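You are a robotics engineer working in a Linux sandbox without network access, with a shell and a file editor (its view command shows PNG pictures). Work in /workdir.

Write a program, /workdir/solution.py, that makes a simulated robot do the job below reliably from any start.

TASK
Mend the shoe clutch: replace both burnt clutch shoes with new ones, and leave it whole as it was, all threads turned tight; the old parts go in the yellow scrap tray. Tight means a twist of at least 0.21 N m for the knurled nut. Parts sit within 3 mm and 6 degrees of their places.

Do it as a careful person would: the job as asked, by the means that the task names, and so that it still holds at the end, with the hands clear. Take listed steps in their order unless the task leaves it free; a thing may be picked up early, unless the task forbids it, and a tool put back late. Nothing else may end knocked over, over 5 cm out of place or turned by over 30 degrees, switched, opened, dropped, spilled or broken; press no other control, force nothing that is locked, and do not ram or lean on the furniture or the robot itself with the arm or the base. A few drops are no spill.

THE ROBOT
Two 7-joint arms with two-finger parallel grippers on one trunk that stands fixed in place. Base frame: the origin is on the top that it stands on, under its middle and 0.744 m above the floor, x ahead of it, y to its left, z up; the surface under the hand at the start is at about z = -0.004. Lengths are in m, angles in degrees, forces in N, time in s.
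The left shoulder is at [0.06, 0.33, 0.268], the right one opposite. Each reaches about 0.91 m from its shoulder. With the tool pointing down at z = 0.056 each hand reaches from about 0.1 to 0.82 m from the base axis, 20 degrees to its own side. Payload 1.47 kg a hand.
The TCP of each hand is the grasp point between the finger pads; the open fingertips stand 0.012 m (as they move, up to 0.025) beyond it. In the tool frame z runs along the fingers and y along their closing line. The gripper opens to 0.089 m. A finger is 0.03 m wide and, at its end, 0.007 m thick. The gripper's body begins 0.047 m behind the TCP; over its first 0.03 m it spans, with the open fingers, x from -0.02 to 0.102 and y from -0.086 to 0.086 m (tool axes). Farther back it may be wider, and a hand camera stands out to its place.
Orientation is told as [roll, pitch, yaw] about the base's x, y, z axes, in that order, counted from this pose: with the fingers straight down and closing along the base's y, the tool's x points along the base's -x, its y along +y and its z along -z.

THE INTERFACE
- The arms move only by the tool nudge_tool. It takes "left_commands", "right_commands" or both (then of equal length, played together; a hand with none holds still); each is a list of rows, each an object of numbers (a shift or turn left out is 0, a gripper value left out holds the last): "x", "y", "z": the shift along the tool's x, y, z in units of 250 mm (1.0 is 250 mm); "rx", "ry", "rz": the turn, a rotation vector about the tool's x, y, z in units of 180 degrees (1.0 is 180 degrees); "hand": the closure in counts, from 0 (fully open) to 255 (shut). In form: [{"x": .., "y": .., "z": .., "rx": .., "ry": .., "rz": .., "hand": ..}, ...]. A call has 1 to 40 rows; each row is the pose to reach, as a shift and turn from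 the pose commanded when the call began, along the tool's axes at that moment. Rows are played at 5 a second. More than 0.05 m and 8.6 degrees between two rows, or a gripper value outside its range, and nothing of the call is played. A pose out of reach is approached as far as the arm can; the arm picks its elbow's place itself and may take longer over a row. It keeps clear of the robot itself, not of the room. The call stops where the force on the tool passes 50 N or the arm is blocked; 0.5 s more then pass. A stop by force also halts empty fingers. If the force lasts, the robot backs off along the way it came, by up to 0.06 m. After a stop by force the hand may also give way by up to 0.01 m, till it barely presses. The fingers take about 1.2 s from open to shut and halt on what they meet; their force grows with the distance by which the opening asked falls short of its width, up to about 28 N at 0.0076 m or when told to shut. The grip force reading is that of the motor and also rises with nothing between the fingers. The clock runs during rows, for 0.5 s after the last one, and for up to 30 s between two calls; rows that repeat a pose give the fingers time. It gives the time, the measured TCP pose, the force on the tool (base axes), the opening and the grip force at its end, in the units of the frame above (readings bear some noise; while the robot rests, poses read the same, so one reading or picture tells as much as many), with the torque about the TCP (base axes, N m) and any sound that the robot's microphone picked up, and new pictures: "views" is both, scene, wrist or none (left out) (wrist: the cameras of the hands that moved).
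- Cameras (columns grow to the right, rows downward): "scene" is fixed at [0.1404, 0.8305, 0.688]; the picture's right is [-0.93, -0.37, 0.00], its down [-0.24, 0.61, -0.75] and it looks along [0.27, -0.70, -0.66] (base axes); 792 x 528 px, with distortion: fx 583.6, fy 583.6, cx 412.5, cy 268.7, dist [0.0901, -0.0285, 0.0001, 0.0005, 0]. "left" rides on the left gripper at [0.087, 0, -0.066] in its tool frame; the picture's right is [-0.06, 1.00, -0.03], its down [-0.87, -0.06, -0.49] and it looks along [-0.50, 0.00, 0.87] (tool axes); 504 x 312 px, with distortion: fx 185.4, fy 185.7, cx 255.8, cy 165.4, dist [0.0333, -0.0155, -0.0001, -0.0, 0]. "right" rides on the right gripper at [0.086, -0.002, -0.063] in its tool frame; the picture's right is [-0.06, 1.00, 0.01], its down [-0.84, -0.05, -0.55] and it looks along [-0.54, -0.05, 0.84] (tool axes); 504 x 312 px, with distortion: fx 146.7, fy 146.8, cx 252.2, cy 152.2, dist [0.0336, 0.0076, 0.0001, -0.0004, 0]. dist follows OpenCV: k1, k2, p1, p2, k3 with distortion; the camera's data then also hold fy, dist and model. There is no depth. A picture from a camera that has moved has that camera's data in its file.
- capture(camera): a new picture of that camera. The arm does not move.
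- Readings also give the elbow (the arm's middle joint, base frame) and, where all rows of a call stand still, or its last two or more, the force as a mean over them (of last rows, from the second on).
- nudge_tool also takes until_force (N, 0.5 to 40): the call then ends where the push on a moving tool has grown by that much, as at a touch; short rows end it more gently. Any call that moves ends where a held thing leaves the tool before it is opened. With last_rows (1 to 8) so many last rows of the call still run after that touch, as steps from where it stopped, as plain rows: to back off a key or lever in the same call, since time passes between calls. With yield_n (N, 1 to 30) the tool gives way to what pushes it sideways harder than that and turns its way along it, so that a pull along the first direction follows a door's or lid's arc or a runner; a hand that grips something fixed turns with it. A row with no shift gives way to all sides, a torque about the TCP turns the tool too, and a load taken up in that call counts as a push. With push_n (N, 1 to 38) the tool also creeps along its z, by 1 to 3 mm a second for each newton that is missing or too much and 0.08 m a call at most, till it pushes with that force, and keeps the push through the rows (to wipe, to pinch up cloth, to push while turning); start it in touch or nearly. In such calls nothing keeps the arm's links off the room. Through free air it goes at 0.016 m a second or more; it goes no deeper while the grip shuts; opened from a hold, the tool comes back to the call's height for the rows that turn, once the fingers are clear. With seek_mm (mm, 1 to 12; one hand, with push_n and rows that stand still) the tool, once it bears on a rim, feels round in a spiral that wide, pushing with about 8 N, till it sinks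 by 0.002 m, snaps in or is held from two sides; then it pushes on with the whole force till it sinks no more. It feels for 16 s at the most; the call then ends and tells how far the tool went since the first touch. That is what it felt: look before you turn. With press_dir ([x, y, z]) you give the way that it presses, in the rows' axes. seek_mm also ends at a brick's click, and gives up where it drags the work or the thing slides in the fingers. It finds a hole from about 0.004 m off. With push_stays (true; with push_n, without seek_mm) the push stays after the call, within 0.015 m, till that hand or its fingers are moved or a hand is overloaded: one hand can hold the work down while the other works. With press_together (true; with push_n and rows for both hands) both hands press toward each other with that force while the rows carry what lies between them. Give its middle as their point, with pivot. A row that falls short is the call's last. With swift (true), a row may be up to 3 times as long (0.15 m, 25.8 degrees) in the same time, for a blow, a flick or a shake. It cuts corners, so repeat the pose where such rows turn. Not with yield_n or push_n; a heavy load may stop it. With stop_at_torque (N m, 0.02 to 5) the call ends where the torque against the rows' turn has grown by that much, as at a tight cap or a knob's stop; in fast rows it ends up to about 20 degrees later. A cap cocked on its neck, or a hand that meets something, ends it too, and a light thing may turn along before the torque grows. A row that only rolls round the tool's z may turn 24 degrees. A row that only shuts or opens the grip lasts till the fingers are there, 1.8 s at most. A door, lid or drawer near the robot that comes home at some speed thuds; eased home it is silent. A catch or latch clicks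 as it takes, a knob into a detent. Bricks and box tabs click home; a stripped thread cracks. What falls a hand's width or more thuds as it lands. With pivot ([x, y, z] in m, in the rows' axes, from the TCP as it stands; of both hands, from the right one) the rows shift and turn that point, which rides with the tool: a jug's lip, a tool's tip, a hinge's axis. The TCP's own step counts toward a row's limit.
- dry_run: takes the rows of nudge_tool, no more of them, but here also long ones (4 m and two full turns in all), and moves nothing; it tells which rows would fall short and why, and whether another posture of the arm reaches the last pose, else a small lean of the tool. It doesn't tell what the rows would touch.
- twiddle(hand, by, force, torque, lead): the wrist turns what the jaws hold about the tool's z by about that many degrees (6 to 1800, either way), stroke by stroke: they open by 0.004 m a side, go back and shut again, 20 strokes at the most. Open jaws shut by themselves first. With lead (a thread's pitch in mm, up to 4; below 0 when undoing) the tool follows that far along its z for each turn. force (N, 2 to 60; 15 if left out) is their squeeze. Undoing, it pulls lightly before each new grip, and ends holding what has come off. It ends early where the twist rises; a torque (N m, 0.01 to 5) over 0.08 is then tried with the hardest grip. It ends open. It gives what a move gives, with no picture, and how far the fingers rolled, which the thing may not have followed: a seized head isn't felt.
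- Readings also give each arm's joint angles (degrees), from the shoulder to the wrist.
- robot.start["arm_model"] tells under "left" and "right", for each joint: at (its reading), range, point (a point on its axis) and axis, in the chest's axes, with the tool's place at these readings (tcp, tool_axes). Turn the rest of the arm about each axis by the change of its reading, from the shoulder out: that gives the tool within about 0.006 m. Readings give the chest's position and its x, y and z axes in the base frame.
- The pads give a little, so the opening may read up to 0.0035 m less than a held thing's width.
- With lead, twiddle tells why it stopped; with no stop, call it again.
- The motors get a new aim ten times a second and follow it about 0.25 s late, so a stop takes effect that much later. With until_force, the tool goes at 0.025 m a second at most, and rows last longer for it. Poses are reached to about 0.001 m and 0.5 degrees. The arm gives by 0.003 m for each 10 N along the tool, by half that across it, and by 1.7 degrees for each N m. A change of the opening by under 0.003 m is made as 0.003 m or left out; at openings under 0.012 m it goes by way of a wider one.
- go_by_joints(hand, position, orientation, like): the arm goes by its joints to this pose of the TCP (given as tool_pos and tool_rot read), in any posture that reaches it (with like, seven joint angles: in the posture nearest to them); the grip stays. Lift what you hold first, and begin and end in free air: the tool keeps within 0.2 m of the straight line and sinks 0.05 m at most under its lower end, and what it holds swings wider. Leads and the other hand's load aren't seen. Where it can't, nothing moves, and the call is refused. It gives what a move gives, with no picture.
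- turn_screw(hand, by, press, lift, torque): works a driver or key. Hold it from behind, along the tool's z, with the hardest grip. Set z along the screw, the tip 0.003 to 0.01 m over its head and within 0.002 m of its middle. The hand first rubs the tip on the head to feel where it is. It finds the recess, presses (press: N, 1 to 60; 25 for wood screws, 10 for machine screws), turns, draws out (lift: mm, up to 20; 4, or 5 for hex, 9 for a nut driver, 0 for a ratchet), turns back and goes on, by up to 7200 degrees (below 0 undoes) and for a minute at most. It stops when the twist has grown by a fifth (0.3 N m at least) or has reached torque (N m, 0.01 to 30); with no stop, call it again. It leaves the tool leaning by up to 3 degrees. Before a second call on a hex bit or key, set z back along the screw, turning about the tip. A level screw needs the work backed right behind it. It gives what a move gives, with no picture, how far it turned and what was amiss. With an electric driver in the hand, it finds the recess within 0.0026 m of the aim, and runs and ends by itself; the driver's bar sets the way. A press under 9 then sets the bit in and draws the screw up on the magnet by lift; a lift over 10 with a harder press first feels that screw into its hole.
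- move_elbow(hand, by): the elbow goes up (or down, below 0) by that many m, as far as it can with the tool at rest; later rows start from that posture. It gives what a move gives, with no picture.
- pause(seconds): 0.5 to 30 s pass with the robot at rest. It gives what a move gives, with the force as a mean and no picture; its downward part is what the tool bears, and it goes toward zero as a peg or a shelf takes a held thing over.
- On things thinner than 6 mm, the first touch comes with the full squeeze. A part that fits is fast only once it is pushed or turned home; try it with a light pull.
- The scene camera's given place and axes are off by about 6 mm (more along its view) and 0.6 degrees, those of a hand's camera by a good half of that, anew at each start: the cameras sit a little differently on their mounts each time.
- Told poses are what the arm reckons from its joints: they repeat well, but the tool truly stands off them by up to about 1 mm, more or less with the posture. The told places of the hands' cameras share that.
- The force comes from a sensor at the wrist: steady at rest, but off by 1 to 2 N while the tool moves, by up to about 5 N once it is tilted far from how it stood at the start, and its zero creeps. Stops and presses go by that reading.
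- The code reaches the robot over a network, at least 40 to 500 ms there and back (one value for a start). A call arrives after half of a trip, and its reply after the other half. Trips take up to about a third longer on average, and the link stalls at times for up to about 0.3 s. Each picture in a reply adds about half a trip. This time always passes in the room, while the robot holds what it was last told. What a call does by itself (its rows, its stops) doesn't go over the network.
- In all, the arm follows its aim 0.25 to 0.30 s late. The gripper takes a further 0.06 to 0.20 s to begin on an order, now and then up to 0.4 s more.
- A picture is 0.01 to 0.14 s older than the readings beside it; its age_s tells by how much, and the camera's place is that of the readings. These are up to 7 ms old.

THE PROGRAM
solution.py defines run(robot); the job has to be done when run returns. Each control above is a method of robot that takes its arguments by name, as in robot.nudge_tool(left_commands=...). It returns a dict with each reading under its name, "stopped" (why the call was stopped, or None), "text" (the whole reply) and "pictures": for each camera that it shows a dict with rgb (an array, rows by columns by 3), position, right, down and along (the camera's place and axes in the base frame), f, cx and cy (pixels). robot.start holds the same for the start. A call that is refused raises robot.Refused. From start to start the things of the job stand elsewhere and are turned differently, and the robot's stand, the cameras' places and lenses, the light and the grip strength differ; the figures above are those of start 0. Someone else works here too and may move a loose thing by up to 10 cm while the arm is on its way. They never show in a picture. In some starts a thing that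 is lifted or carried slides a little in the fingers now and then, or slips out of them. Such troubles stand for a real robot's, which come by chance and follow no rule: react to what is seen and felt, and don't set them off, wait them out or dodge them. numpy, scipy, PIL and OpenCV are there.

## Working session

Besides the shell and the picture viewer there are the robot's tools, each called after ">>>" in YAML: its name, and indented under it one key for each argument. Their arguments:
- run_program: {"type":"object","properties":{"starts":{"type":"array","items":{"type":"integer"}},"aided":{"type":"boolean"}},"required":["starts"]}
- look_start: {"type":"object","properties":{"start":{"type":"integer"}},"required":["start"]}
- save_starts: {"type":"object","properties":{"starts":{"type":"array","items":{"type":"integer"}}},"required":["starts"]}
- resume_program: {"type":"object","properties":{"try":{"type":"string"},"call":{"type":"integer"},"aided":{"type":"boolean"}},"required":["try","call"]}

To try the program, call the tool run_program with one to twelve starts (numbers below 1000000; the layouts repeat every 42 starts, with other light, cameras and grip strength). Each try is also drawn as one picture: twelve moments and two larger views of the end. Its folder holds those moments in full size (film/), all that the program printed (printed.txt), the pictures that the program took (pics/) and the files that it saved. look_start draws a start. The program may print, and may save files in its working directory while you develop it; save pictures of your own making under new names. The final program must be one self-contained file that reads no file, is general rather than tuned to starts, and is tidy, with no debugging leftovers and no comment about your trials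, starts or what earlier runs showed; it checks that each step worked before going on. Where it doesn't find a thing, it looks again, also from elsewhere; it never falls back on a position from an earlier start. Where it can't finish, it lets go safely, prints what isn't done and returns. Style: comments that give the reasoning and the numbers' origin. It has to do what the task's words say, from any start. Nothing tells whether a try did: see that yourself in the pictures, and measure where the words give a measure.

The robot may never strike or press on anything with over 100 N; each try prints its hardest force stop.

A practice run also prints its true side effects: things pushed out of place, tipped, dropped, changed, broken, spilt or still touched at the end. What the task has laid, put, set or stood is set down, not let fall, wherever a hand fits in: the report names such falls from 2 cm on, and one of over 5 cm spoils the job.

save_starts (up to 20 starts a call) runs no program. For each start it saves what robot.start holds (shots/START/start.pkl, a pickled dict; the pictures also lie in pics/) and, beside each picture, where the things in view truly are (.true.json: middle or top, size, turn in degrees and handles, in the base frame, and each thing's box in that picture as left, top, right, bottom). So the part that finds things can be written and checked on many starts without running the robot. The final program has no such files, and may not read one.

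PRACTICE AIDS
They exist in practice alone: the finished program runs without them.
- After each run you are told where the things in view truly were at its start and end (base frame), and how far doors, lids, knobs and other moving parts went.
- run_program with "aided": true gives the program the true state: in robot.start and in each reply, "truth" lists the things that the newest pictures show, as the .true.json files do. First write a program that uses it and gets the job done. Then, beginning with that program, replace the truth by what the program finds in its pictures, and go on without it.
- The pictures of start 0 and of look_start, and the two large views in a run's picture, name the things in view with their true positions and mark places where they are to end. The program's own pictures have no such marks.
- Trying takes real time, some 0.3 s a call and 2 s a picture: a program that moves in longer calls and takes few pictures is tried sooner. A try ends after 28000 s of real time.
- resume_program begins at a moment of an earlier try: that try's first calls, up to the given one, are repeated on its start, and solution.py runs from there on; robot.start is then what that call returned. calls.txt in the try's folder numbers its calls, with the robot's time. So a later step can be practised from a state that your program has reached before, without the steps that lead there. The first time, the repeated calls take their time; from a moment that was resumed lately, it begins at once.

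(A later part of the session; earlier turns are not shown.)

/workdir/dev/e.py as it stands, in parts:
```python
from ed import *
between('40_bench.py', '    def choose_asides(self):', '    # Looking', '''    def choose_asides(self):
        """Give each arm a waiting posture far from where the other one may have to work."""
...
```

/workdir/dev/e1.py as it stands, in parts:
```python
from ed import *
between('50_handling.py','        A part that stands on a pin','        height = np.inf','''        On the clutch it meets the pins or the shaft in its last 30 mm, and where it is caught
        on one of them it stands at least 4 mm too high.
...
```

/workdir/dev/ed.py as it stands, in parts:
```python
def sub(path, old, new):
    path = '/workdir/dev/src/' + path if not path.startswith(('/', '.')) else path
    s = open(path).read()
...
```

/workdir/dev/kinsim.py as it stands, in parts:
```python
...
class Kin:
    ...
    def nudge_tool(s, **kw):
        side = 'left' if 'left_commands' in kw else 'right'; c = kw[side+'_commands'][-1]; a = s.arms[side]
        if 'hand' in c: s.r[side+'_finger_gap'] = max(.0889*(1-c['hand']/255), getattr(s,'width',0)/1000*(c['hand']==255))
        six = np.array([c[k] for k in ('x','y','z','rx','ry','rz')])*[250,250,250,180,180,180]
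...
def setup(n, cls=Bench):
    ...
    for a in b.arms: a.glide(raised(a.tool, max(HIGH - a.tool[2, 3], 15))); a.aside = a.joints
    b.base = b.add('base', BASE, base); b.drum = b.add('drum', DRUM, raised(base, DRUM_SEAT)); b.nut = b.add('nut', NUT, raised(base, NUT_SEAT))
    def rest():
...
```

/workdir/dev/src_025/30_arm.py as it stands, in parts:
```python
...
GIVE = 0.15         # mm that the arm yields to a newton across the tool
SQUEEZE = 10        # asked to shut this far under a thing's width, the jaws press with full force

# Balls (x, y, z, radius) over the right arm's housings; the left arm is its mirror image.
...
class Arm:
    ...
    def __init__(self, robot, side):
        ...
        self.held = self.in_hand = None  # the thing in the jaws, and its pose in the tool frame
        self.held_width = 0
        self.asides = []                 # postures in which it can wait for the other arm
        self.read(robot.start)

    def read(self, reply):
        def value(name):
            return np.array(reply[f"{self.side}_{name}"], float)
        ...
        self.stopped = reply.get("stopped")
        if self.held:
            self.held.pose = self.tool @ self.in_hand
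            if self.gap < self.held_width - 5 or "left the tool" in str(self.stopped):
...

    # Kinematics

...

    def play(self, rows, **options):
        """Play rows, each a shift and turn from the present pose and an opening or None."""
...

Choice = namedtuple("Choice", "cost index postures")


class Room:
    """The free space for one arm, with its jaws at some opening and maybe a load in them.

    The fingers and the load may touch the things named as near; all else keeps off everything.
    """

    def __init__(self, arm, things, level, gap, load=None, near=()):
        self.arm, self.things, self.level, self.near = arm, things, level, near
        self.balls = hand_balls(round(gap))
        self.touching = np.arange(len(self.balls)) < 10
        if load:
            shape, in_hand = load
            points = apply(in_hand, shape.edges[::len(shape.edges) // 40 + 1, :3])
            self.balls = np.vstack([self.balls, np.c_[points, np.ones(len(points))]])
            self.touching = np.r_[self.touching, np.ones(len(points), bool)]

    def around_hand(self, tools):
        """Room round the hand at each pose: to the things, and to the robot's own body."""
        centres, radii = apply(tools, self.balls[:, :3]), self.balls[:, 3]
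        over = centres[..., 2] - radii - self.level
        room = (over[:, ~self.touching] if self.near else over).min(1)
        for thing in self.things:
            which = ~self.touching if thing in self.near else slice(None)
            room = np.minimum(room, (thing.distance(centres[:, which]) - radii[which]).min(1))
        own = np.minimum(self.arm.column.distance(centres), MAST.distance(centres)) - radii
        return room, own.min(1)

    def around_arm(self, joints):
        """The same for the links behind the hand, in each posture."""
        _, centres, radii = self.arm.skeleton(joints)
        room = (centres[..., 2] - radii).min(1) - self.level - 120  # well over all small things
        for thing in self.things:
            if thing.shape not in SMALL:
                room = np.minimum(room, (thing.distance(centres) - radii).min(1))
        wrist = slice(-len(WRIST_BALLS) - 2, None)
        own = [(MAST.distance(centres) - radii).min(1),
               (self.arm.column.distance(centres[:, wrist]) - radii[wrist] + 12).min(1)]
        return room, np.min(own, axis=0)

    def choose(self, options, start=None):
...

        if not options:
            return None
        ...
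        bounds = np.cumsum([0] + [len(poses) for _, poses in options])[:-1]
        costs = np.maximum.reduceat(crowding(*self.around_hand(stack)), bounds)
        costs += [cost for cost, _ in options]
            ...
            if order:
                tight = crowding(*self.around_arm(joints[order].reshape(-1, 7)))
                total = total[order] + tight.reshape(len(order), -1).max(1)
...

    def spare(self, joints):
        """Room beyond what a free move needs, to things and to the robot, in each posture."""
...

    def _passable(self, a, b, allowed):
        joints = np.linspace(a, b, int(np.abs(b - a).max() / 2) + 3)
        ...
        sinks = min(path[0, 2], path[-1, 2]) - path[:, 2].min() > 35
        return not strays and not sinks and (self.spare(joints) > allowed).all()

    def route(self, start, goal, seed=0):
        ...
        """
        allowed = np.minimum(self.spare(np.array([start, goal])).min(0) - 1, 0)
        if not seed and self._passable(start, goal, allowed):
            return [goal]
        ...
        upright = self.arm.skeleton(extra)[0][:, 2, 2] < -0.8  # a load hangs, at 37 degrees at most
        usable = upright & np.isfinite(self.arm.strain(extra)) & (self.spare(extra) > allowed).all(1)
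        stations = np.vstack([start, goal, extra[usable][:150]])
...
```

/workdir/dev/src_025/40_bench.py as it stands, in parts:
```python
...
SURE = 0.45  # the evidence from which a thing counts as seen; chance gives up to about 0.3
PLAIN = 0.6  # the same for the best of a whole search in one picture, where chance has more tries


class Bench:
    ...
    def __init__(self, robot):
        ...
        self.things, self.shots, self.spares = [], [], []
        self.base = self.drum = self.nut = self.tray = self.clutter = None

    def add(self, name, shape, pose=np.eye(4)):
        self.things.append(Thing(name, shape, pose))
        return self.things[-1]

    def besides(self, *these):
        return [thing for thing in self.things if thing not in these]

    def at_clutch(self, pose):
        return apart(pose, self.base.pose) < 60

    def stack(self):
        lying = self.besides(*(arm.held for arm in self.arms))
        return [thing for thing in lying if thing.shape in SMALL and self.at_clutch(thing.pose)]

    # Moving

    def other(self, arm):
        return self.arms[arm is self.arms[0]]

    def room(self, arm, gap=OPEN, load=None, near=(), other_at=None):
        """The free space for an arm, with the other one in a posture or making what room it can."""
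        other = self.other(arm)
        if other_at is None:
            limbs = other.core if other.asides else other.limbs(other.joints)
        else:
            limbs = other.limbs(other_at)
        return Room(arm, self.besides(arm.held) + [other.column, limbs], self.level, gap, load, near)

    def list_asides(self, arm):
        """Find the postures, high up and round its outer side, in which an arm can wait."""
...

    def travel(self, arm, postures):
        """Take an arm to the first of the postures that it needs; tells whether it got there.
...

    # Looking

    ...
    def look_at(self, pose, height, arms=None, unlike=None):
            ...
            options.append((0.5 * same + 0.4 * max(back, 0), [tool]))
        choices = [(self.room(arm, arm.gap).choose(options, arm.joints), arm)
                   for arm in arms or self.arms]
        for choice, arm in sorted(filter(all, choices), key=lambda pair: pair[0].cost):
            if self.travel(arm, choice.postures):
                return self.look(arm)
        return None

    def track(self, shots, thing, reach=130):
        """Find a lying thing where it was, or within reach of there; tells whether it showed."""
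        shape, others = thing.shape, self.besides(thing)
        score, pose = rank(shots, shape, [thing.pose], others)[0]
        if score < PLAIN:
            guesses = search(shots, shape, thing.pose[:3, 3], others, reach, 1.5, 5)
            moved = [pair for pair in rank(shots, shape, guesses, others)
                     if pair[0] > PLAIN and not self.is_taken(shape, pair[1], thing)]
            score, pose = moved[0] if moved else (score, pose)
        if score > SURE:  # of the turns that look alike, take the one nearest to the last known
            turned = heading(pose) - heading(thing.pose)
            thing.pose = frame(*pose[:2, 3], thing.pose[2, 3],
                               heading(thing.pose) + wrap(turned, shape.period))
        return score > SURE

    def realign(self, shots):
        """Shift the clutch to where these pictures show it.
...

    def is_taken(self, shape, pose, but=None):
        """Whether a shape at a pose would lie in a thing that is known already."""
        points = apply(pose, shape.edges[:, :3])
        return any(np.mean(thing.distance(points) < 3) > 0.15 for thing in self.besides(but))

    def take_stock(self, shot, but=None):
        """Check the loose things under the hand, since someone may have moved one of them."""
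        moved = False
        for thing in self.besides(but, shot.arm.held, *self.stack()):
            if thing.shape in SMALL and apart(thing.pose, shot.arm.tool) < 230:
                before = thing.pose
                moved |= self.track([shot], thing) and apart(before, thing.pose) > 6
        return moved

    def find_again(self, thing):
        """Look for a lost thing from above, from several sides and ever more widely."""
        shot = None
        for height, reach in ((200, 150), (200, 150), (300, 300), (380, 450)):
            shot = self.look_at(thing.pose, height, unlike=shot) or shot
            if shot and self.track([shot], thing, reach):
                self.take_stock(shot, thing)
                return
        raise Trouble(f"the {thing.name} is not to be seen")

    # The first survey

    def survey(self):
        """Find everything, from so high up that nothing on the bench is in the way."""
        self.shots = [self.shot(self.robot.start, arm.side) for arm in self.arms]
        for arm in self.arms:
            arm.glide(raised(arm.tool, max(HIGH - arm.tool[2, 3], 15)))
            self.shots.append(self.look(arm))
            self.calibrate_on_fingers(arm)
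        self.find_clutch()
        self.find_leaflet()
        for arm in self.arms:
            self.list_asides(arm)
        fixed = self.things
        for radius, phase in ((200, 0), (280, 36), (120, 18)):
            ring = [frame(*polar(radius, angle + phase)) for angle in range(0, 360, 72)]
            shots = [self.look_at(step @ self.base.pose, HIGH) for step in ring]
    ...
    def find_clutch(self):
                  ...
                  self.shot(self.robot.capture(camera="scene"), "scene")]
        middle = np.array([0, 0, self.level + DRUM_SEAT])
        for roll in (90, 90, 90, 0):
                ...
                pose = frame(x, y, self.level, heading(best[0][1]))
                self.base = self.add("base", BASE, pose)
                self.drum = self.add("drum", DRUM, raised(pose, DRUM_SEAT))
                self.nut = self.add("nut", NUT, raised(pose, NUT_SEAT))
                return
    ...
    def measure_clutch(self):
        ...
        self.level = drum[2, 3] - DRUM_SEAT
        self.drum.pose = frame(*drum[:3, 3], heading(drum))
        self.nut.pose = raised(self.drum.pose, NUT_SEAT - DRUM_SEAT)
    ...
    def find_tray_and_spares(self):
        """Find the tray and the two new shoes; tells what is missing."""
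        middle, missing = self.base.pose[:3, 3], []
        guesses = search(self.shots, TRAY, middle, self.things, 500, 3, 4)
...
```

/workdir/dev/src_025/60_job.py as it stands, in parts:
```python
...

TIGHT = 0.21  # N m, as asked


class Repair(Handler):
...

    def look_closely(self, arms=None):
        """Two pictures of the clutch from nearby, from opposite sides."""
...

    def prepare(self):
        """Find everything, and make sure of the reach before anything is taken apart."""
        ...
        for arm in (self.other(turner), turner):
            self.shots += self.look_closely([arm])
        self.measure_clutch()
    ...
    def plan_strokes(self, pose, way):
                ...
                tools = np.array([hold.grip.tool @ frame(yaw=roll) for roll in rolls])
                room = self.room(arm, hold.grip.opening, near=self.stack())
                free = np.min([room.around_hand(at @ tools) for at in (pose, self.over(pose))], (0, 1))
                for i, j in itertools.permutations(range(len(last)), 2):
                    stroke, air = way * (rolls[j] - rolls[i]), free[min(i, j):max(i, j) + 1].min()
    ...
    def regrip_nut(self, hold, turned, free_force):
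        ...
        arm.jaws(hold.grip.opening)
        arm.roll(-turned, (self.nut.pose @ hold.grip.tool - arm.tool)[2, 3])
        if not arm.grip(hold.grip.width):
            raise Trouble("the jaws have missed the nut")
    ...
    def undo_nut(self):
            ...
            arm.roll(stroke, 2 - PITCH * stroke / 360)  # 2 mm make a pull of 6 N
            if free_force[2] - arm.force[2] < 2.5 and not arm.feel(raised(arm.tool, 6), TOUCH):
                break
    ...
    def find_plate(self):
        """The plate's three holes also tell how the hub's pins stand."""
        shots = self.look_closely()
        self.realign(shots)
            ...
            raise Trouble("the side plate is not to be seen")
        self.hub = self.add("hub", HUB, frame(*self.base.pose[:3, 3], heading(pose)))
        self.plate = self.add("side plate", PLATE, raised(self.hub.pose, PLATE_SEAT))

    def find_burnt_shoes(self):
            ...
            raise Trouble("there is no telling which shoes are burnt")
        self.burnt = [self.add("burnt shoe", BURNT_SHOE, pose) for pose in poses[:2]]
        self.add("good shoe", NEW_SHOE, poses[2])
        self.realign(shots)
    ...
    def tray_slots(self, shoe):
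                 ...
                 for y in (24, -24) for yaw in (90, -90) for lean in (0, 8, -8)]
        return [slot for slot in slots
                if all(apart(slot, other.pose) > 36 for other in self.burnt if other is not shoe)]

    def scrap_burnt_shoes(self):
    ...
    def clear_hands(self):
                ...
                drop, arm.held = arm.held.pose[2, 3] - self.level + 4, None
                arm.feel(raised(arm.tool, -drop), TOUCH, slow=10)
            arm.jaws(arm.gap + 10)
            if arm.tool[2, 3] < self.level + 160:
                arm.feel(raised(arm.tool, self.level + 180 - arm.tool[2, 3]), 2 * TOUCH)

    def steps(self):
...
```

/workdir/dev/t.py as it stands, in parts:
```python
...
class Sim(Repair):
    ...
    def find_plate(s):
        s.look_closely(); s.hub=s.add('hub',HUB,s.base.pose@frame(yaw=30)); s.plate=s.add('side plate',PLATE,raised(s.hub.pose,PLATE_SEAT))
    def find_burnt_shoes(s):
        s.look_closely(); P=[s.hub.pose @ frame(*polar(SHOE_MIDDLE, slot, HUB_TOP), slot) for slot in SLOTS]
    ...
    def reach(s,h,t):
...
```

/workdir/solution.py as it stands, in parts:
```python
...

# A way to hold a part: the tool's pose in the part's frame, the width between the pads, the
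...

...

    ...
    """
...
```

```bash
cd /workdir/dev && python3 - <<'E'
import sys; sys.path.insert(0,'/workdir/dev')
from ed import *
f='30_arm.py'
sub(f,'''SQUEEZE = 10        # asked to shut this far under a thing's width, the jaws press with full force
''','')
sub(f,'''        self.held_width = 0
        self.asides = []                 # postures in which it can wait for the other arm
        self.read(robot.start)

    def read(self, reply):
        def value(name):''','''        self.asked = OPEN                # the opening that the jaws were last asked for
        self.asides = []                 # postures in which it can wait for the other arm
        self.read(robot.start)

    def read(self, reply, aim=None):
        """Take in the readings after a call that was to end at the pose aim."""
        def value(name):''')
between(f,'''        if self.held:
            self.held.pose = self.tool @ self.in_hand''','    # Kinematics','''        # Rows count from the commanded pose, which a stop or a row out of reach sets back.
        self.aim = self.tool if aim is None or self.stopped or not alike(aim, self.tool, 5, 3) else aim
        if self.held:
            self.held.pose = self.tool @ self.in_hand
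            if self.gap < self.asked + 1.2 or "left the tool" in str(self.stopped):
                lost, self.held = self.held, None
                raise Slip(f"the {lost.name} slipped out of the fingers")

    def carry(self, thing, in_hand):
        self.held, self.in_hand = thing, in_hand
        thing.pose, thing.seated = self.tool @ in_hand, False

''')
between(f,'    def play(self, rows','Choice = namedtuple','''    def play(self, rows, gap=None, **options):
        """Play rows, each a shift and turn from the commanded pose, maybe with a new opening."""
        scaled = np.asarray(rows, float) / [250, 250, 250, 180, 180, 180]
        commands = [dict(zip(("x", "y", "z", "rx", "ry", "rz"), row)) for row in scaled.tolist()]
        if gap is not None:
            self.asked = min(gap, OPEN)
            commands[0]["hand"] = round(255 * (1 - self.asked / OPEN))
        reply = self.robot.nudge_tool(**{f"{self.side}_commands": commands}, **options)
        self.read(reply, None if "push_n" in options else self.aim @ change(rows[-1]))

    def jaws(self, gap):
        """Open or shut the jaws; the further rows give them time and the force as a mean."""
        self.play(np.zeros((3, 6)), gap)

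    def glide(self, target):
        """Go straight to a pose through free air, easing in and out so as to end at rest."""
        six = difference(self.aim, target)
        count = int(np.clip(np.ceil(max(norm(six[:3]) / 20, norm(six[3:]) / 5)), 1, 38))
        shares = (1 - np.cos(np.linspace(0, np.pi, count + 1)[1:])) / 2
        self.play([share * six for share in [*shares, 1]])

    def feel(self, target, force, slow=0.0):
        """Go straight toward a pose; tells whether a push of that force ended it early.

        A stop takes 0.25 s, so the last (slow) mm are crept at 7.5 mm/s: a touch there
        overshoots by 2 mm, or 6 N.
        """
        six = difference(self.aim, target)
        length = max(norm(six[:3]), norm(six[3:]), 0.1)
        left = np.r_[np.arange(0, slow, 1.5), np.arange(slow, length, max(5, length / 16))]
        self.play([six * (1 - way / length) for way in left[left < length][::-1]], until_force=force)
        return bool(self.stopped)

    def rise(self, height, force):
        """Feel the way straight up till the tool is at that height, unless it is there."""
        if height > self.aim[2, 3] + 1:
            self.feel(raised(self.aim, height - self.aim[2, 3]), force)

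    def swing(self, joints):
        """Go to a posture by the joints; tells whether the robot took the call."""
        tool = self.skeleton(joints)[0]
        angles = Rotation.from_matrix((tool @ DOWN)[:3, :3]).as_euler("xyz", degrees=True)
        try:
            reply = self.robot.go_by_joints(hand=self.side, position=(tool[:3, 3] / 1000).tolist(),
                                            orientation=angles.tolist(), like=joints.tolist())
        except self.robot.Refused:
            return False
        self.read(reply, tool)
        if self.stopped:
            raise Trouble(f"the {self.side} arm was stopped on its way: {self.stopped}")
        return True

    def seek(self):
        """Feel round for the hole or pin on whose rim the held thing bears."""
        self.play(np.zeros((3, 6)), push_n=8, seek_mm=3)

    def roll(self, angle, rise, step=22, **options):
        """Rise a little and roll the hand round its axis; the last rows bring it to rest."""
        angles = np.linspace(0, angle, int(np.ceil(abs(angle) / step)) + 1)
        self.play([[0, 0, -rise, 0, 0, part] for part in [*angles, *[angle] * 3]], **options)

    def give_way(self, free_force):
        """Step aside as far as the arm is bent by a level push; tells the step."""
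        step = np.r_[GIVE * (self.force - free_force)[:2], 0]
        if norm(step) > 0.4:
            self.glide(frame(*step) @ self.aim)
        return step


''')
between(f,'class Room:','        if not options:','''class Room:
    """The free space for one arm, with its jaws at some opening and maybe a load in them."""

    def __init__(self, arm, things, level, gap, load=None):
        self.arm, self.things, self.level = arm, things, level
        self.balls = hand_balls(round(gap))
        if load:  # its points get a radius under 0, since it must touch where it is set down
            shape, in_hand = load
            points = apply(in_hand, shape.edges[::len(shape.edges) // 40 + 1, :3])
            self.balls = np.vstack([self.balls, np.c_[points, np.full(len(points), -2.5)]])

    def around_hand(self, tools):
        """Room round the hand at each pose: first to the robot's body, then to all else."""
        centres, radii = apply(tools, self.balls[:, :3]), self.balls[:, 3]
        distances = [np.minimum(self.arm.column.distance(centres), MAST.distance(centres)),
                     centres[..., 2] - self.level, *(thing.distance(centres) for thing in self.things)]
        return (np.stack(distances, 1) - radii).min(2)

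    def around_arm(self, joints):
        """The same for the links behind the hand, in each posture."""
        _, centres, radii = self.arm.skeleton(joints)
        own, far = MAST.distance(centres), centres[:, -5:]  # only the far links can fold back
        housing = (norm(far[:, :, None] - centres[:, None, :2], axis=3) - radii[:2]).min(2)
        own[:, -5:] = np.min([own[:, -5:], self.arm.column.distance(far) + 12, housing - 12], axis=0)
        distances = [own, centres[..., 2] - self.level - 120,  # well over all small things
                     *(thing.distance(centres) for thing in self.things if thing.shape not in SMALL)]
        return (np.stack(distances, 1) - radii).min(2)

    def choose(self, options, start=None):
        """The best of the options, with the postures at its poses, or None.

        An option is (cost, poses): the hand is to pass through these poses with its last joint
        at one angle. Tight room, awkward postures and the way from the start add to its cost.
        """
        def crowding(room):
            cost = 4 * np.clip(12 - room[:, 0], 0, None) + 3 * np.clip(20 - room[:, 1:], 0, None).sum(1)
            return np.where(room.min(1) > 1, cost, np.inf)

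''')
sub(f,'crowding(*self.around_hand(stack))','crowding(self.around_hand(stack))')
sub(f,'crowding(*self.around_arm(joints[order].reshape(-1, 7)))','crowding(self.around_arm(joints[order].reshape(-1, 7)))')
between(f,'    def spare(self, joints):','    def _passable','''    def around(self, joints):
        return np.hstack([self.around_hand(self.arm.skeleton(joints)[0]), self.around_arm(joints)])

''')
sub(f,'(self.spare(joints) > allowed).all()','(self.around(joints) > allowed).all()')
sub(f,'(self.spare(extra) > allowed).all(1)','(self.around(extra) > allowed).all(1)')
sub(f,'''        allowed = np.minimum(self.spare(np.array([start, goal])).min(0) - 1, 0)
''','''        ends = self.around(np.array([start, goal]))
        if ends[1].min() < -3:
            return None
        allowed = np.minimum(ends.min(0) - 2, MARGIN - 2 * seed)  # later tries make do with less
''')
E
grep -n "allowed" src/30_arm.py
```

```text
284:    def _passable(self, a, b, allowed):
290:        return not strays and not sinks and (self.around(joints) > allowed).all()
301:        allowed = np.minimum(ends.min(0) - 2, MARGIN - 2 * seed)  # later tries make do with less
302:        if not seed and self._passable(start, goal, allowed):
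312:        usable = upright & np.isfinite(self.arm.strain(extra)) & (self.around(extra) > allowed).all(1)
327:                if (i, j) not in free and not self._passable(stations[i], stations[j], allowed):
```

```bash
cd /workdir/dev && python3 - <<'E'
import sys; sys.path.insert(0,'/workdir/dev')
from ed import *
f='40_bench.py'
sub(f,'''PLAIN = 0.6  # the same for the best of a whole search in one picture, where chance has more tries
''','')
between(f,'''        self.base = self.drum = self.nut = self.tray = self.clutter = None''','''    def list_asides''','''        self.base = self.drum = self.nut = self.tray = self.clutter = None
        self.sought = []  # the things that were looked for in the present move

    def add(self, *description, seated=False):
        self.things.append(Thing(*description, seated=seated))
        return self.things[-1]

    def besides(self, *these):
        return [thing for thing in self.things if thing not in these]

    def stack(self):
        return [thing for thing in self.things if thing.seated]

    # Moving

    def other(self, arm):
        return self.arms[arm is self.arms[0]]

    def room(self, arm, gap=OPEN, load=None, without=(), other_at=None):
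        """The free space for an arm, with the other one in a posture or making what room it can."""
        other = self.other(arm)
        if other_at is None:
            limbs = other.core if other.asides else other.limbs(other.joints)
        else:
            limbs = other.limbs(other_at)
        return Room(arm, self.besides(arm.held, *without) + [other.column, limbs], self.level, gap, load)

''')
between(f,'    def travel(self','    # Looking','''    def travel(self, arm, postures, turns=2):
        """Take an arm to the first of the postures that it needs; tells whether it got there.

        The other arm makes room first. If it cannot get past, it is this one's turn to do so.
        """
        other, needed = self.other(arm), [arm.limbs(joints) for joints in postures]

        def cost(joints):
            balls = other.limbs(joints).shape
            air = min((limbs.distance(balls.centres) - balls.radii).min() for limbs in needed)
            swing = np.abs(joints - other.joints)[:6].max()
            return 0.5 * swing + max(80 - air, 0) + 8 * max(25 - air, 0) if air > 0 else np.inf

        for aside in sorted([other.joints, *(other.asides if turns else [])], key=cost)[:14]:
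            if np.isfinite(cost(aside)) and self._route(arm, postures[0], aside) and (
                    aside is other.joints or self.travel(other, [aside], turns - 1)):
                return self._drive(arm, postures[0])
        return False

    def _route(self, arm, posture, other_at, first=0):
        room = self.room(arm, arm.gap, arm.held and (arm.held.shape, arm.in_hand), other_at=other_at)
        return room.route(arm.joints, posture, first) or room.route(arm.joints, posture, first + 5)

    def _drive(self, arm, posture):
        for attempt in range(5):
            legs = self._route(arm, posture, self.other(arm).joints, attempt)
            if not legs:
                break
            while arm.swing(legs[0]):
                astray = np.abs(arm.joints - legs.pop(0)).max() > 8
                if not legs:
                    return True
                if astray:  # the rest of the way was checked from another posture
                    break
        return False

''')
sub('30_arm.py','''MARGIN - 2 * seed)  # later tries make do with less''','''MARGIN / (1 + seed // 5))  # late tries take less''')
between(f,'''        choices = [(self.room(arm, arm.gap).choose(options, arm.joints), arm)''','    def realign','''        choices = [(self.room(arm, arm.gap).choose(options, arm.joints), arm)
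                   for arm in arms or self.arms]
        for choice, arm in sorted(filter(all, choices), key=lambda c: (bool(c[1].held), c[0].cost)):
            if self.travel(arm, choice.postures):
                return self.look(arm)
        return None

    def look_round(self, pose, height, arms=None):
        """Two pictures of a place from opposite sides, as far as an arm gets there."""
        first = self.look_at(pose, height, arms)
        second = first and self.look_at(pose, height, [first.arm], first)
        return [shot for shot in (first, second) if shot]

    def track(self, shots, thing):
        """Measure a loose thing anew where it was; tells whether it showed there."""
        score, pose = rank(shots, thing.shape, [thing.pose], self.besides(thing))[0]
        if score > SURE:
            x, y, _ = pose[:3, 3] - thing.pose[:3, 3]
            thing.seen_at(nudged(thing.pose, [x, y, 0, 0, 0, heading(pose @ inv(thing.pose))]))
        return score > SURE

''')
between(f,'    def is_taken','    # The first survey','''    def is_taken(self, shape, pose, but=None):
        """Whether the upper half of a shape at a pose would lie in a thing that is known already."""
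        points = apply(pose, shape.edges[:, :3])
        points = points[points[:, 2] > points[:, 2].mean()]
        return any(np.mean(thing.distance(points) < 2) > 0.25 for thing in self.besides(but))

    def take_stock(self, shot, but=None):
        """Check the loose things in view, and look for any that is gone; tells whether one was."""
        gone = []
        for thing in self.besides(but, *self.sought, *self.stack(), *(arm.held for arm in self.arms)):
            if thing.shape in SMALL and apart(thing.pose, shot.hand.pose) < 230:
                self.track([shot], thing)
                others = self.besides(thing)
                pose = refine([shot], thing.shape, thing.pose, others)
                edges, share = shot.edges(thing.shape, pose, others)
                if share > 0.3 and shot.agreement(edges, [pose])[0] < SURE - 0.05:
                    gone.append(thing)
        for thing in gone:
            self.find_again(thing)
        return bool(gone)

    def find_again(self, thing):
        """Look for a thing that was moved or has fallen, ever more widely; tells whether found."""
        self.sought.append(thing)
        for height, reach, cell in ((200, 130, 1.5), (300, 260, 2), (380, 450, 2.5)):
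            shots = self.look_round(thing.pose, height)
            score, pose = self.likeliest(shots, thing, thing.pose, reach, cell)
            if score > SURE - 0.1 and reach > 130:
                shots = self.look_round(pose, 200)
                score, pose = self.likeliest(shots, thing, pose, 20, 1.5)
            if score > SURE:
                thing.seen_at(pose)
                self.take_stock(shots[-1])
                return True
        return False

    def likeliest(self, shots, thing, around, reach, cell):
        """The pose within reach of a place at which a thing shows best, as (evidence, pose).

        Most often it lies on the bench. But a fallen part may also lean on another, or rest on
        the clutch at any height.
        """
        shape, others, (x, y) = thing.shape, self.besides(thing), around[:2, 3]

        def best(guesses, count, **how):
            found = rank(shots, shape, guesses, others, **how)
            return [pair for pair in found if not self.is_taken(shape, pair[1], thing)][:count]

        if not shots:
            return 0, None
        lies = LIES.get(shape, [FLAT])
        guesses = [guess for lie in lies for guess in
                   search(shots, shape, frame(x, y, self.level) @ lie, others, reach, cell, 4)]
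        lying = best(guesses, 1)
        areas = [(frame(x, y, self.level + z), reach) for z in (8, 18)]
        if apart(around, self.base.pose) < reach + 60:
            areas += [(raised(self.base.pose, z), 60) for z in range(30, 101, 10)]
        guesses += [guess for (middle, wide), lie in itertools.product(areas, lies[::3])
                    for guess in search(shots, shape, middle @ lie, others, wide, cell, 3)]
        guesses = [pose for _, pose in best(guesses, 10, spread=LEANING)]
        leaning = best(guesses + [tumble(shots, shape, guess, others) for guess in guesses], 1,
                       spread=LEANING, widths=(2.5, 1.5))
        leaning = [(score - 0.06, pose) for score, pose in leaning]  # more unknowns always fit better
        return max([(0, None), *lying, *leaning], key=lambda pair: pair[0])

''')
sub(f,'''middle = np.array([0, 0, self.level + DRUM_SEAT])''','''middle = frame(z=self.level + DRUM_SEAT)''')
sub(f,'''self.add("base", BASE, pose)''','''self.add("base", BASE, pose, seated=True)''')
sub(f,'''DRUM, raised(pose, DRUM_SEAT))''','''DRUM, raised(pose, DRUM_SEAT), seated=True)''')
sub(f,'''NUT, raised(pose, NUT_SEAT))''','''NUT, raised(pose, NUT_SEAT), seated=True)''')
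sub(f,'''middle, missing = self.base.pose[:3, 3], []''','''middle, missing = self.base.pose, []''')
sub(f,'''frame(*drum[:3, 3], heading(drum))''','''levelled(drum)''')
E
cat > src/50_handling.py <<'E'
# ----------------------------------------------------------------------------- handling

# A way to hold a part: the tool's pose in the part's frame, the width between the pads, the
# opening on the way to it, and what it costs against the best grip.
Grip = namedtuple("Grip", "tool width opening cost")
# An arm with a grip on a part at some pose, and its postures over that pose and at it.
Hold = namedtuple("Hold", "cost arm grip pose postures")


def grip_across(width, tips, yaw, x=0.0, lean=0, cost=0, along=0):
    """The grip whose fingertips stand so high over the part's foot; leaning, their corners.

    along moves it round a shoe's ring by that angle.
    """
    tips += 15 * abs(np.sin(np.radians(lean)))
    tool = frame(SHOE_MIDDLE + x, 0, tips, yaw, lean) @ frame(z=fingertips(width)) @ DOWN
    return Grip(frame(-SHOE_MIDDLE, yaw=along) @ tool, width, min(width + 12, 86), cost)


# Nut, drum and plate are held round their bosses. On the hub a shoe can only be held by the
# outer corners of its ends, with the fingers a little outward so that they miss its neighbours;
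# a small lean keeps the wrist off a shoulder that stands close by.
GRIPS = {shape: [grip_across(width, tips, yaw) for yaw in range(0, 360, 15)]
         for shape, width, tips in ((NUT, 30, 2.3), (DRUM, 32, 35.9), (PLATE, 34, 5.2))}
GRIPS[NEW_SHOE] = GRIPS[BURNT_SHOE] = [
    grip_across(77, tips, yaw, x, lean * side, cost) for yaw, side in ((0, 1), (180, -1))
    for tips, x, lean, cost in ((4, 2.5, 0, 0), (3, 2.5, 7, 30), (4, 4, -7, 40),
                                (2.5, 1, 16, 80), (2.5, 0, 27, 130))]
# These will do to fetch a shoe out of a tight spot: by its ends or anywhere across its ring,
# leaning, or so shallow that the tips stay over the clutch's base.
FETCHING = [grip_across(width, tips, yaw + half, x, lean, 5 * tips + 2 * abs(lean) + abs(along), along)
            for width, yaw, x, along in ((77, 0, -2, 0), (33, 90, 2.6, 0), (33, 90, 2.6, 16),
                                         (33, 90, 2.6, -16))
            for half in (0, 180) for tips, leans in ((3, both_ways(24, 8)), (13, (-5, 0, 5)))
            for lean in leans]
# These give a shoe a quarter turn round its ends. The camera lets the hand lean by 28 degrees
# one way, which leaves 62 for the other; the tips stay off the bench before and after.
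TURNING = [grip_across(77, 3, yaw, x, lean) for yaw, x, lean in
           ((0, -8, 62), (180, -2, -28), (0, -3, -28), (180, 5, 62))]
TURNING += [grip._replace(tool=frame(z=20, roll=180) @ grip.tool) for grip in TURNING]

TOUCH = 5        # a push that is surely one: the force reading is off by up to 2 N on the move
ON_EDGE = 1 / 3  # mm that a shoe's middle rises for each degree that it leans on its edge


class Handler(Bench):
    """Takes parts and sets them down, checking each step."""

    def __init__(self, robot):
        super().__init__(robot)
        self.barred = []  # the holds that have proved to be blocked in the present move

    def at_clutch(self, pose):
        return apart(pose, self.base.pose) < 60

    def clear_height(self, pose):
        """The height from which a part is lowered: over the shaft, or over a parked drum."""
        return self.level + (SHAFT_TOP + 16 if self.at_clutch(pose) else 62)

    def over(self, pose, grip):
        """Where a part is on its way to a pose: as straight over it as the pads' plane allows."""
        across = (pose @ grip.tool)[:3, 1]
        up = [0, 0, 1] - across[2] * across
        return frame(*up * max(self.clear_height(pose) - pose[2, 3], 21)) @ pose

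    # Planning

    def hold(self, arm, grip, thing, pose):
        """How an arm can bring a thing to a pose or take it from there, or None."""
        tools = [self.over(pose, grip) @ grip.tool, pose @ grip.tool]
        if norm(pose[:3, 3] - arm.shoulder) > 900 or tilt(tools[1]) < 110 or any(
                old.arm is arm and alike(old.pose @ old.grip.tool, tools[1], 50, 60)
                for old in self.barred):
            return None
        load = None if pose is thing.pose else (thing.shape, inv(grip.tool))
        cost = grip.cost + 6 * abs(wrap(tilt(pose), 90))
        choice = self.room(arm, grip.opening, load, [thing]).choose([(cost, tools)], arm.joints)
        return choice and Hold(choice.cost, arm, grip, pose, choice.postures)

    def holds(self, thing, poses, ways, enough=48):
        """Holds of a thing at the first of these poses in these ways (arm, grip), best first."""
        holds = (self.hold(arm, grip, thing, pose) for pose in poses for arm, grip in ways)
        return sorted(itertools.islice(filter(None, holds), enough), key=lambda hold: hold.cost)

    def ways(self, grips):
        return list(itertools.product(self.arms, grips))

    def free_spots(self, thing, lies=(FLAT,)):
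        """Poses on the bare bench that leave room for the fingers round each shoe.

        The bench is crowded, so snug spots come first: they keep the wide ones for other parts.
        """
        grid = np.array([(x, y, 0) for x in both_ways(260, 20) for y in both_ways(260, 20)])
        spots, air = apply(self.base.pose, grid), np.inf
        for other in [*self.besides(thing), MAST, *(arm.column for arm in self.arms)]:
            wide = other.shape in SHOES or other is self.clutter
            for z in (5, 50, 110):
                air = np.minimum(air, other.distance(spots + [0, 0, z]) - (32 if wide else 12))
        air -= max(thing.shape.radius, 40)  # the open fingers need that much round the nut
        for old in self.barred:
            air[norm(spots - old.pose[:3, 3], axis=1) < 45] = 0
        order = np.argsort(air + 0.1 * norm(grid, axis=1))
        return [frame(*spots[i], yaw + 20 * (i % 3)) @ lie for i in order if air[i] > 0
                for yaw in range(0, 360, 60) for lie in lies]

    def plan(self, thing, targets):
        """The hold by which to take a thing so that the same hand can bring it to a target."""
        best, least = None, np.inf
        picks = self.holds(thing, [thing.pose], self.ways(GRIPS[thing.shape]))
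        for count, pick in enumerate(picks):
            if pick.cost >= least or (best and count * len(targets) > 200):
                break
            puts = self.holds(thing, targets, [(pick.arm, pick.grip)])
            if puts and pick.cost + puts[0].cost < least:
                best, least = pick, pick.cost + puts[0].cost
        return best

    def plan_relay(self, thing, targets):
        """For a thing that no hand can bring all the way: a hold, and the spots to leave it at."""
        grips = GRIPS[thing.shape]
        onward = [(put.arm, put.grip) for put in self.holds(thing, targets, self.ways(grips))[:2]]
        if thing.shape in SHOES and not thing.seated:
            grips = FETCHING + TURNING * int(tilt(thing.pose) > 45)
        upside_down = tilt(thing.pose) > 120

        def spots():
            if upside_down:
                return self.free_spots(thing, [ON_ENDS, ON_BACK])
            return [hold.pose for hold in self.holds(thing, self.free_spots(thing), onward, 500)]

        handy = spots()
        for pick in self.holds(thing, [thing.pose], self.ways(grips)):
            if self.holds(thing, handy, [(pick.arm, pick.grip)], 1):
                return pick, spots
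        raise Trouble(f"no hand has room to move the {thing.name}")

    # Taking

    def move(self, thing, targets):
        """Bring a thing to one of the poses that targets() lists, trying again where need be."""
        for _ in range(12):
            pick, goal = self.plan(thing, targets()), targets
            if not pick:
                pick, goal = self.plan_relay(thing, targets())
            if self.reach(pick, thing) and self.deliver(pick, thing, goal) and goal is targets:
                self.barred, self.sought = [], []
                return
        raise Trouble(f"the {thing.name} could not be moved")

    def deliver(self, hold, thing, targets):
        """Take a gripped thing to a target, or else set it aside; tells whether it got there."""
        arm = hold.arm
        try:
            if self.lift(hold, thing) and self.put(hold, targets):
                return True
            if arm.held:
                self.put(hold, lambda: self.free_spots(thing))
        except Slip as slip:
            print(f"Note: {slip}; looking for it.")
            arm.jaws(hold.grip.opening)
            arm.rise(self.level + 190, 2 * TOUCH)  # clear even of a drum on top of the shaft
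            thing.pose = frame(*thing.pose[:2, 3], self.level, heading(thing.pose))
            self.recover(thing)
        if arm.held:
            raise Trouble(f"there is no place for the {thing.name}")
        return False

    def recover(self, thing):
        thing.seated = False
        if not self.find_again(thing):
            raise Trouble(f"the {thing.name} is not to be seen")

    def reach(self, hold, thing):
        """Look at a thing from just over it and shut the jaws on it; tells whether they hold it."""
        arm, grip = hold.arm, hold.grip
        if abs(arm.gap - grip.opening) > 3:
            arm.jaws(grip.opening)
        if not self.travel(arm, hold.postures):
            self.barred.append(hold)
            return False
        shot = self.look(arm)
        if thing.seated:
            self.realign([shot])
        elif not self.track([shot], thing) and thing not in self.sought:
            self.recover(thing)
            return False
        if self.take_stock(shot, thing) or not alike(hold.pose, thing.pose, 6, 8):
            return False
        arm.glide(self.over(thing.pose, grip) @ grip.tool)
        free_force, top = arm.force, arm.aim
        if not arm.feel(thing.pose @ grip.tool, TOUCH, slow=6) and self.shut(hold):
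            thing.pose = frame(*arm.give_way(free_force)) @ thing.pose
            return True
        arm.jaws(grip.opening)
        arm.feel(top, 2 * TOUCH)
        if not thing.seated:
            self.recover(thing)
        return False

    @staticmethod
    def shut(hold):
        """Shut the jaws; tells whether they met the grip's width, less what the pads give.

        From 8 mm under the width they press with full force. A shoe's slanted ends get less, or
        the jaws would shoot it out if it slipped.
        """
        arm, width = hold.arm, hold.grip.width
        arm.jaws(width - (5 if width > 70 else 10))
        return abs(arm.gap - width) < 3.5

    def lift(self, hold, thing):
        """Draw a gripped thing straight up; what sits tight gets a firmer pull, step by step."""
        arm = hold.arm
        arm.carry(thing, inv(hold.grip.tool))
        top = self.over(thing.pose, hold.grip) @ hold.grip.tool
        for force in (12, 20, 32):
            if not arm.feel(top, force):
                return True
        self.let_go(hold)
        return False

    def let_go(self, hold):
        """Open the jaws and rise till they are clear."""
        arm, grip = hold.arm, hold.grip
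        arm.held = None
        arm.jaws(grip.opening)
        arm.feel(self.over(arm.tool @ inv(grip.tool), grip) @ grip.tool, 2 * TOUCH)

    # Setting down

    def measure_in_hand(self, shot):
        """See how the held thing sits in the fingers now: it may have sunk, swung or turned."""
        arm, thing = shot.arm, shot.arm.held

        def place(values):
            return arm.tool @ change(values[:6]) @ arm.in_hand @ np.diag([1 + values[6]] * 3 + [1])

        others = self.besides(thing)
        views = [View(shot, thing.shape, place, others)]
        shifts, turns = both_ways(4.5, 1.5), both_ways(8, 4) if thing.shape.period > 20 else [0]
        first = scan(views, shifts, [0], shifts, [0], both_ways(12, 3), turns, [0])
        # Edges seem up to 0.3 mm off. A seventh unknown, the size, keeps that from passing as depth.
        spread = GRIPPED + (0.3 / thing.shape.radius,)
        fits = [fit(views, spread, (2.5, 1.5, 1.5), guess) for guess in (0, first)]
        score, values = max(((evidence([shot], thing.shape, place(values), others), values)
                             for values in fits), key=lambda pair: pair[0])
        if score > SURE:
            arm.carry(thing, change(values[:6]) @ arm.in_hand)

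    def bring(self, hold, targets):
        """Carry the held thing till it hangs true over the best target; tells that hold, or None."""
        arm, thing = hold.arm, hold.arm.held
        for _ in range(6):
            puts = self.holds(thing, targets(), [(arm, hold.grip)])
            if not puts:
                break
            if not self.travel(arm, puts[0].postures):
                self.barred.append(puts[0])
                continue
            target = puts[0].pose
            on_base = inv(self.base.pose) @ target
            for _ in range(3):
                shot = self.look(arm)
                self.measure_in_hand(shot)
                if self.at_clutch(target):
                    self.realign([shot])
                    target = self.base.pose @ on_base
                elif self.take_stock(shot):
                    break
                settled = alike(thing.pose, self.over(target, hold.grip), 2, 2)
                arm.glide(self.over(target, hold.grip) @ inv(arm.in_hand))
                if settled:
                    return puts[0]._replace(pose=target)
        return None

    def lower(self, arm, target):
        """Lower the held thing till it bears; tells whether that is at the target's height.

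        On the clutch it meets the pins or the shaft in its last 30 mm, and where it is caught
        on one of them it stands at least 4 mm too high.
        """
        def down_by(depth):
            return raised(arm.aim, arm.tool[2, 3] - arm.aim[2, 3] - depth)

        def sinks_home(slow=34, within=2.7):
            arm.feel(down_by(arm.held.pose[2, 3] - target[2, 3] + 4), TOUCH, slow)
            return arm.held.pose[2, 3] - target[2, 3] < within

        free_force = arm.force
        if not self.at_clutch(target):
            return sinks_home(10, 5)
        height = np.inf
        for _ in range(5):
            if sinks_home():
                return True
            if height - arm.tool[2, 3] > 1.5:  # a new rim: under a push its chamfer shows the way
                height = arm.tool[2, 3]
                arm.glide(down_by(3))
                arm.give_way(free_force)
            else:
                arm.seek()
        return sinks_home()

    def put(self, hold, targets):
        """Set the held thing down on a target; tells whether it is then seen to lie there."""
        arm, thing = hold.arm, hold.arm.held
        for _ in range(3):
            put = self.bring(hold, targets)
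            if not put:
                break
            target, top, seat = put.pose, arm.aim, self.at_clutch(put.pose)
            if self.lower(arm, target):
                self.let_go(hold)
                lean = tilt(target)
                thing.pose = target if lean > 45 else raised(levelled(target), -ON_EDGE * lean)
                if not self.track([self.look(arm)], thing):
                    self.recover(thing)
                there = alike(thing.pose, target, *((2.5, 4) if seat else (12, 25)))
                thing.seated = seat and there
                return there
            arm.rise(top[2, 3], 4 * TOUCH)
            if not seat:  # something must have been moved there
                self.barred.append(put)
                for shot in self.look_round(target, 260):
                    self.take_stock(shot)
        return False
E
python3 - <<'E'
import sys; sys.path.insert(0,'/workdir/dev')
from ed import *
sub('50_handling.py','''    def clear_height(self, pose):
        """The height from which a part is lowered: over the shaft, or over a parked drum."""
        return self.level + (SHAFT_TOP + 16 if self.at_clutch(pose) else 62)

    def over(self, pose, grip):
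        """Where a part is on its way to a pose: as straight over it as the pads' plane allows."""
        across = (pose @ grip.tool)[:3, 1]
        up = [0, 0, 1] - across[2] * across
        return frame(*up * max(self.clear_height(pose) - pose[2, 3], 21)) @ pose
''','''    def over(self, pose, grip):
        """The pose from which a part is lowered: clear of the shaft, or of a parked drum.

        The way down runs in the plane of the pads, which leans if the part does.
        """
        height = self.level + (SHAFT_TOP + 16 if self.at_clutch(pose) else 62)
        across = (pose @ grip.tool)[:3, 1]
        return frame(*([0, 0, 1] - across[2] * across) * max(height - pose[2, 3], 21)) @ pose
''')
f='60_job.py'
between(f,'    def look_closely','    def prepare','')
s=open('/workdir/dev/src/'+f).read()
s=s.replace('self.look_closely([arm])','self.look_round(self.base.pose, CLOSE, [arm])').replace('self.look_closely()','self.look_round(self.base.pose, CLOSE)')
s=s.replace('TIGHT = 0.21  # N m, as asked\n','TIGHT = 0.21  # N m, as asked\nCLOSE = 150   # the height from which the clutch is looked at closely\n')
open('/workdir/dev/src/'+f,'w').write(s)
sub(f,'''                room = self.room(arm, hold.grip.opening, near=self.stack())
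                free = np.min([room.around_hand(at @ tools) for at in (pose, self.over(pose))], (0, 1))
''','''                room = self.room(arm, hold.grip.opening, without=self.stack())
                free = np.min([room.around_hand(at @ tools)
                               for at in (pose, self.over(pose, hold.grip))], axis=(0, 2))
''')
sub(f,'''(self.nut.pose @ hold.grip.tool - arm.tool)[2, 3])
        if not arm.grip(hold.grip.width):''','''(self.nut.pose @ hold.grip.tool - arm.aim)[2, 3])
        if not self.shut(hold):''')
sub(f,'''not arm.feel(raised(arm.tool, 6), TOUCH)''','''not arm.feel(raised(arm.aim, 6), TOUCH)''')
sub(f,'''HUB, frame(*self.base.pose[:3, 3], heading(pose)))''','''HUB, frame(*self.base.pose[:3, 3], heading(pose)), seated=True)''')
sub(f,'''PLATE, raised(self.hub.pose, PLATE_SEAT))''','''PLATE, raised(self.hub.pose, PLATE_SEAT), seated=True)''')
sub(f,'''BURNT_SHOE, pose) for pose''','''BURNT_SHOE, pose, seated=True) for pose''')
sub(f,'''NEW_SHOE, poses[2])''','''NEW_SHOE, poses[2], seated=True)''')
sub(f,'''        return [slot for slot in slots
                if all(apart(slot, other.pose) > 36 for other in self.burnt if other is not shoe)]
''','''        return [slot for slot in slots if all(
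            other is shoe or other.distance(apply(slot, shoe.shape.edges[:, :3])).min() > 2
            for other in self.burnt)]
''')
sub(f,'''                arm.feel(raised(arm.tool, -drop), TOUCH, slow=10)
            arm.jaws(arm.gap + 10)
            if arm.tool[2, 3] < self.level + 160:
                arm.feel(raised(arm.tool, self.level + 180 - arm.tool[2, 3]), 2 * TOUCH)
''','''                arm.feel(raised(arm.aim, -drop), TOUCH, slow=10)
            arm.jaws(arm.gap + 10)
            arm.rise(self.level + 180, 2 * TOUCH)
''')
sub('/workdir/dev/kinsim.py',"b.add('base', BASE, base); b.drum = b.add('drum', DRUM, raised(base, DRUM_SEAT)); b.nut = b.add('nut', NUT, raised(base, NUT_SEAT))","b.add('base', BASE, base, seated=True); b.drum = b.add('drum', DRUM, raised(base, DRUM_SEAT), seated=True); b.nut = b.add('nut', NUT, raised(base, NUT_SEAT), seated=True)")
sub('/workdir/dev/kinsim.py',"if 'hand' in c: s.r[side+'_finger_gap'] = max(.0889*(1-c['hand']/255), getattr(s,'width',0)/1000*(c['hand']==255))","h = kw[side+'_commands'][0].get('hand')\n        if h is not None: s.r[side+'_finger_gap'] = max(.0889*(1-h/255), getattr(s,'width',0)/1000)")
s=open('/workdir/dev/t.py').read()
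s=s.replace('s.look_closely()','s.look_round(s.base.pose,CLOSE)').replace("frame(yaw=30));","frame(yaw=30),seated=True);").replace("PLATE_SEAT))","PLATE_SEAT),seated=True)").replace("BURNT_SHOE,p)","BURNT_SHOE,p,seated=True)").replace("P[2]);","P[2],seated=True);")
open('/workdir/dev/t.py','w').write(s)
E
(python3 t.py 0 8 22 16 > t1.txt 2>&1 &) ; python3 t.py 30 33 19 10; cat t1.txt
```

```text
30 nR47N-175 >p dR4>p sR49>p bL150>T bL101>T nR160>C nL139>p nR47>C sR45>C dR4>C nR53>C nR50N175  | 57 calls 3476 deg 172s
33 nR48N-175 >p dR21>p sR71>p bL240>T  !!lay the burnt shoes in the tray: no hand has room to move the burnt shoe | 55 calls 3869 deg 25s
19 nR65N-175 >p dR4>p sR47>p bL149>T bL102>T nR55>C nR49>C sR46>C dR5>C nR56>C nR44N175  | 48 calls 2787 deg 6s
10 nR63N-175 >p dR5>p sR46>p bL192>T bL139>T nR49>C nL47>C sR46>C dR7>C nR67>C nR61N175  | 67 calls 4221 deg 29s
0 nR47N-175 >p dR4>p sR47>p bL172>T bL112>T nL46>C nR70>C sR45>C dR4>C nR59>C nR50N175  | 40 calls 2680 deg 6s
8 nR64N-175 >p dR4>p sR49>p bL173>T bL102>T nR213>C  !!fit the new shoes: no hand has room to move the new shoe | 39 calls 2613 deg 7s
22 nL43N-175 >p dL3>p sR45 !!take off the side plate: there is no place for the side plate | 12 calls 1013 deg 45s
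16 nL44N-175 >p dR4dR5dL8>p sR49sR52sL54>p bL145>T bL112>T nL56>C nR49>p nL46>C sL45>C dL7>C nL54>C nL52N175  | 36 calls 2218 deg 7s
```

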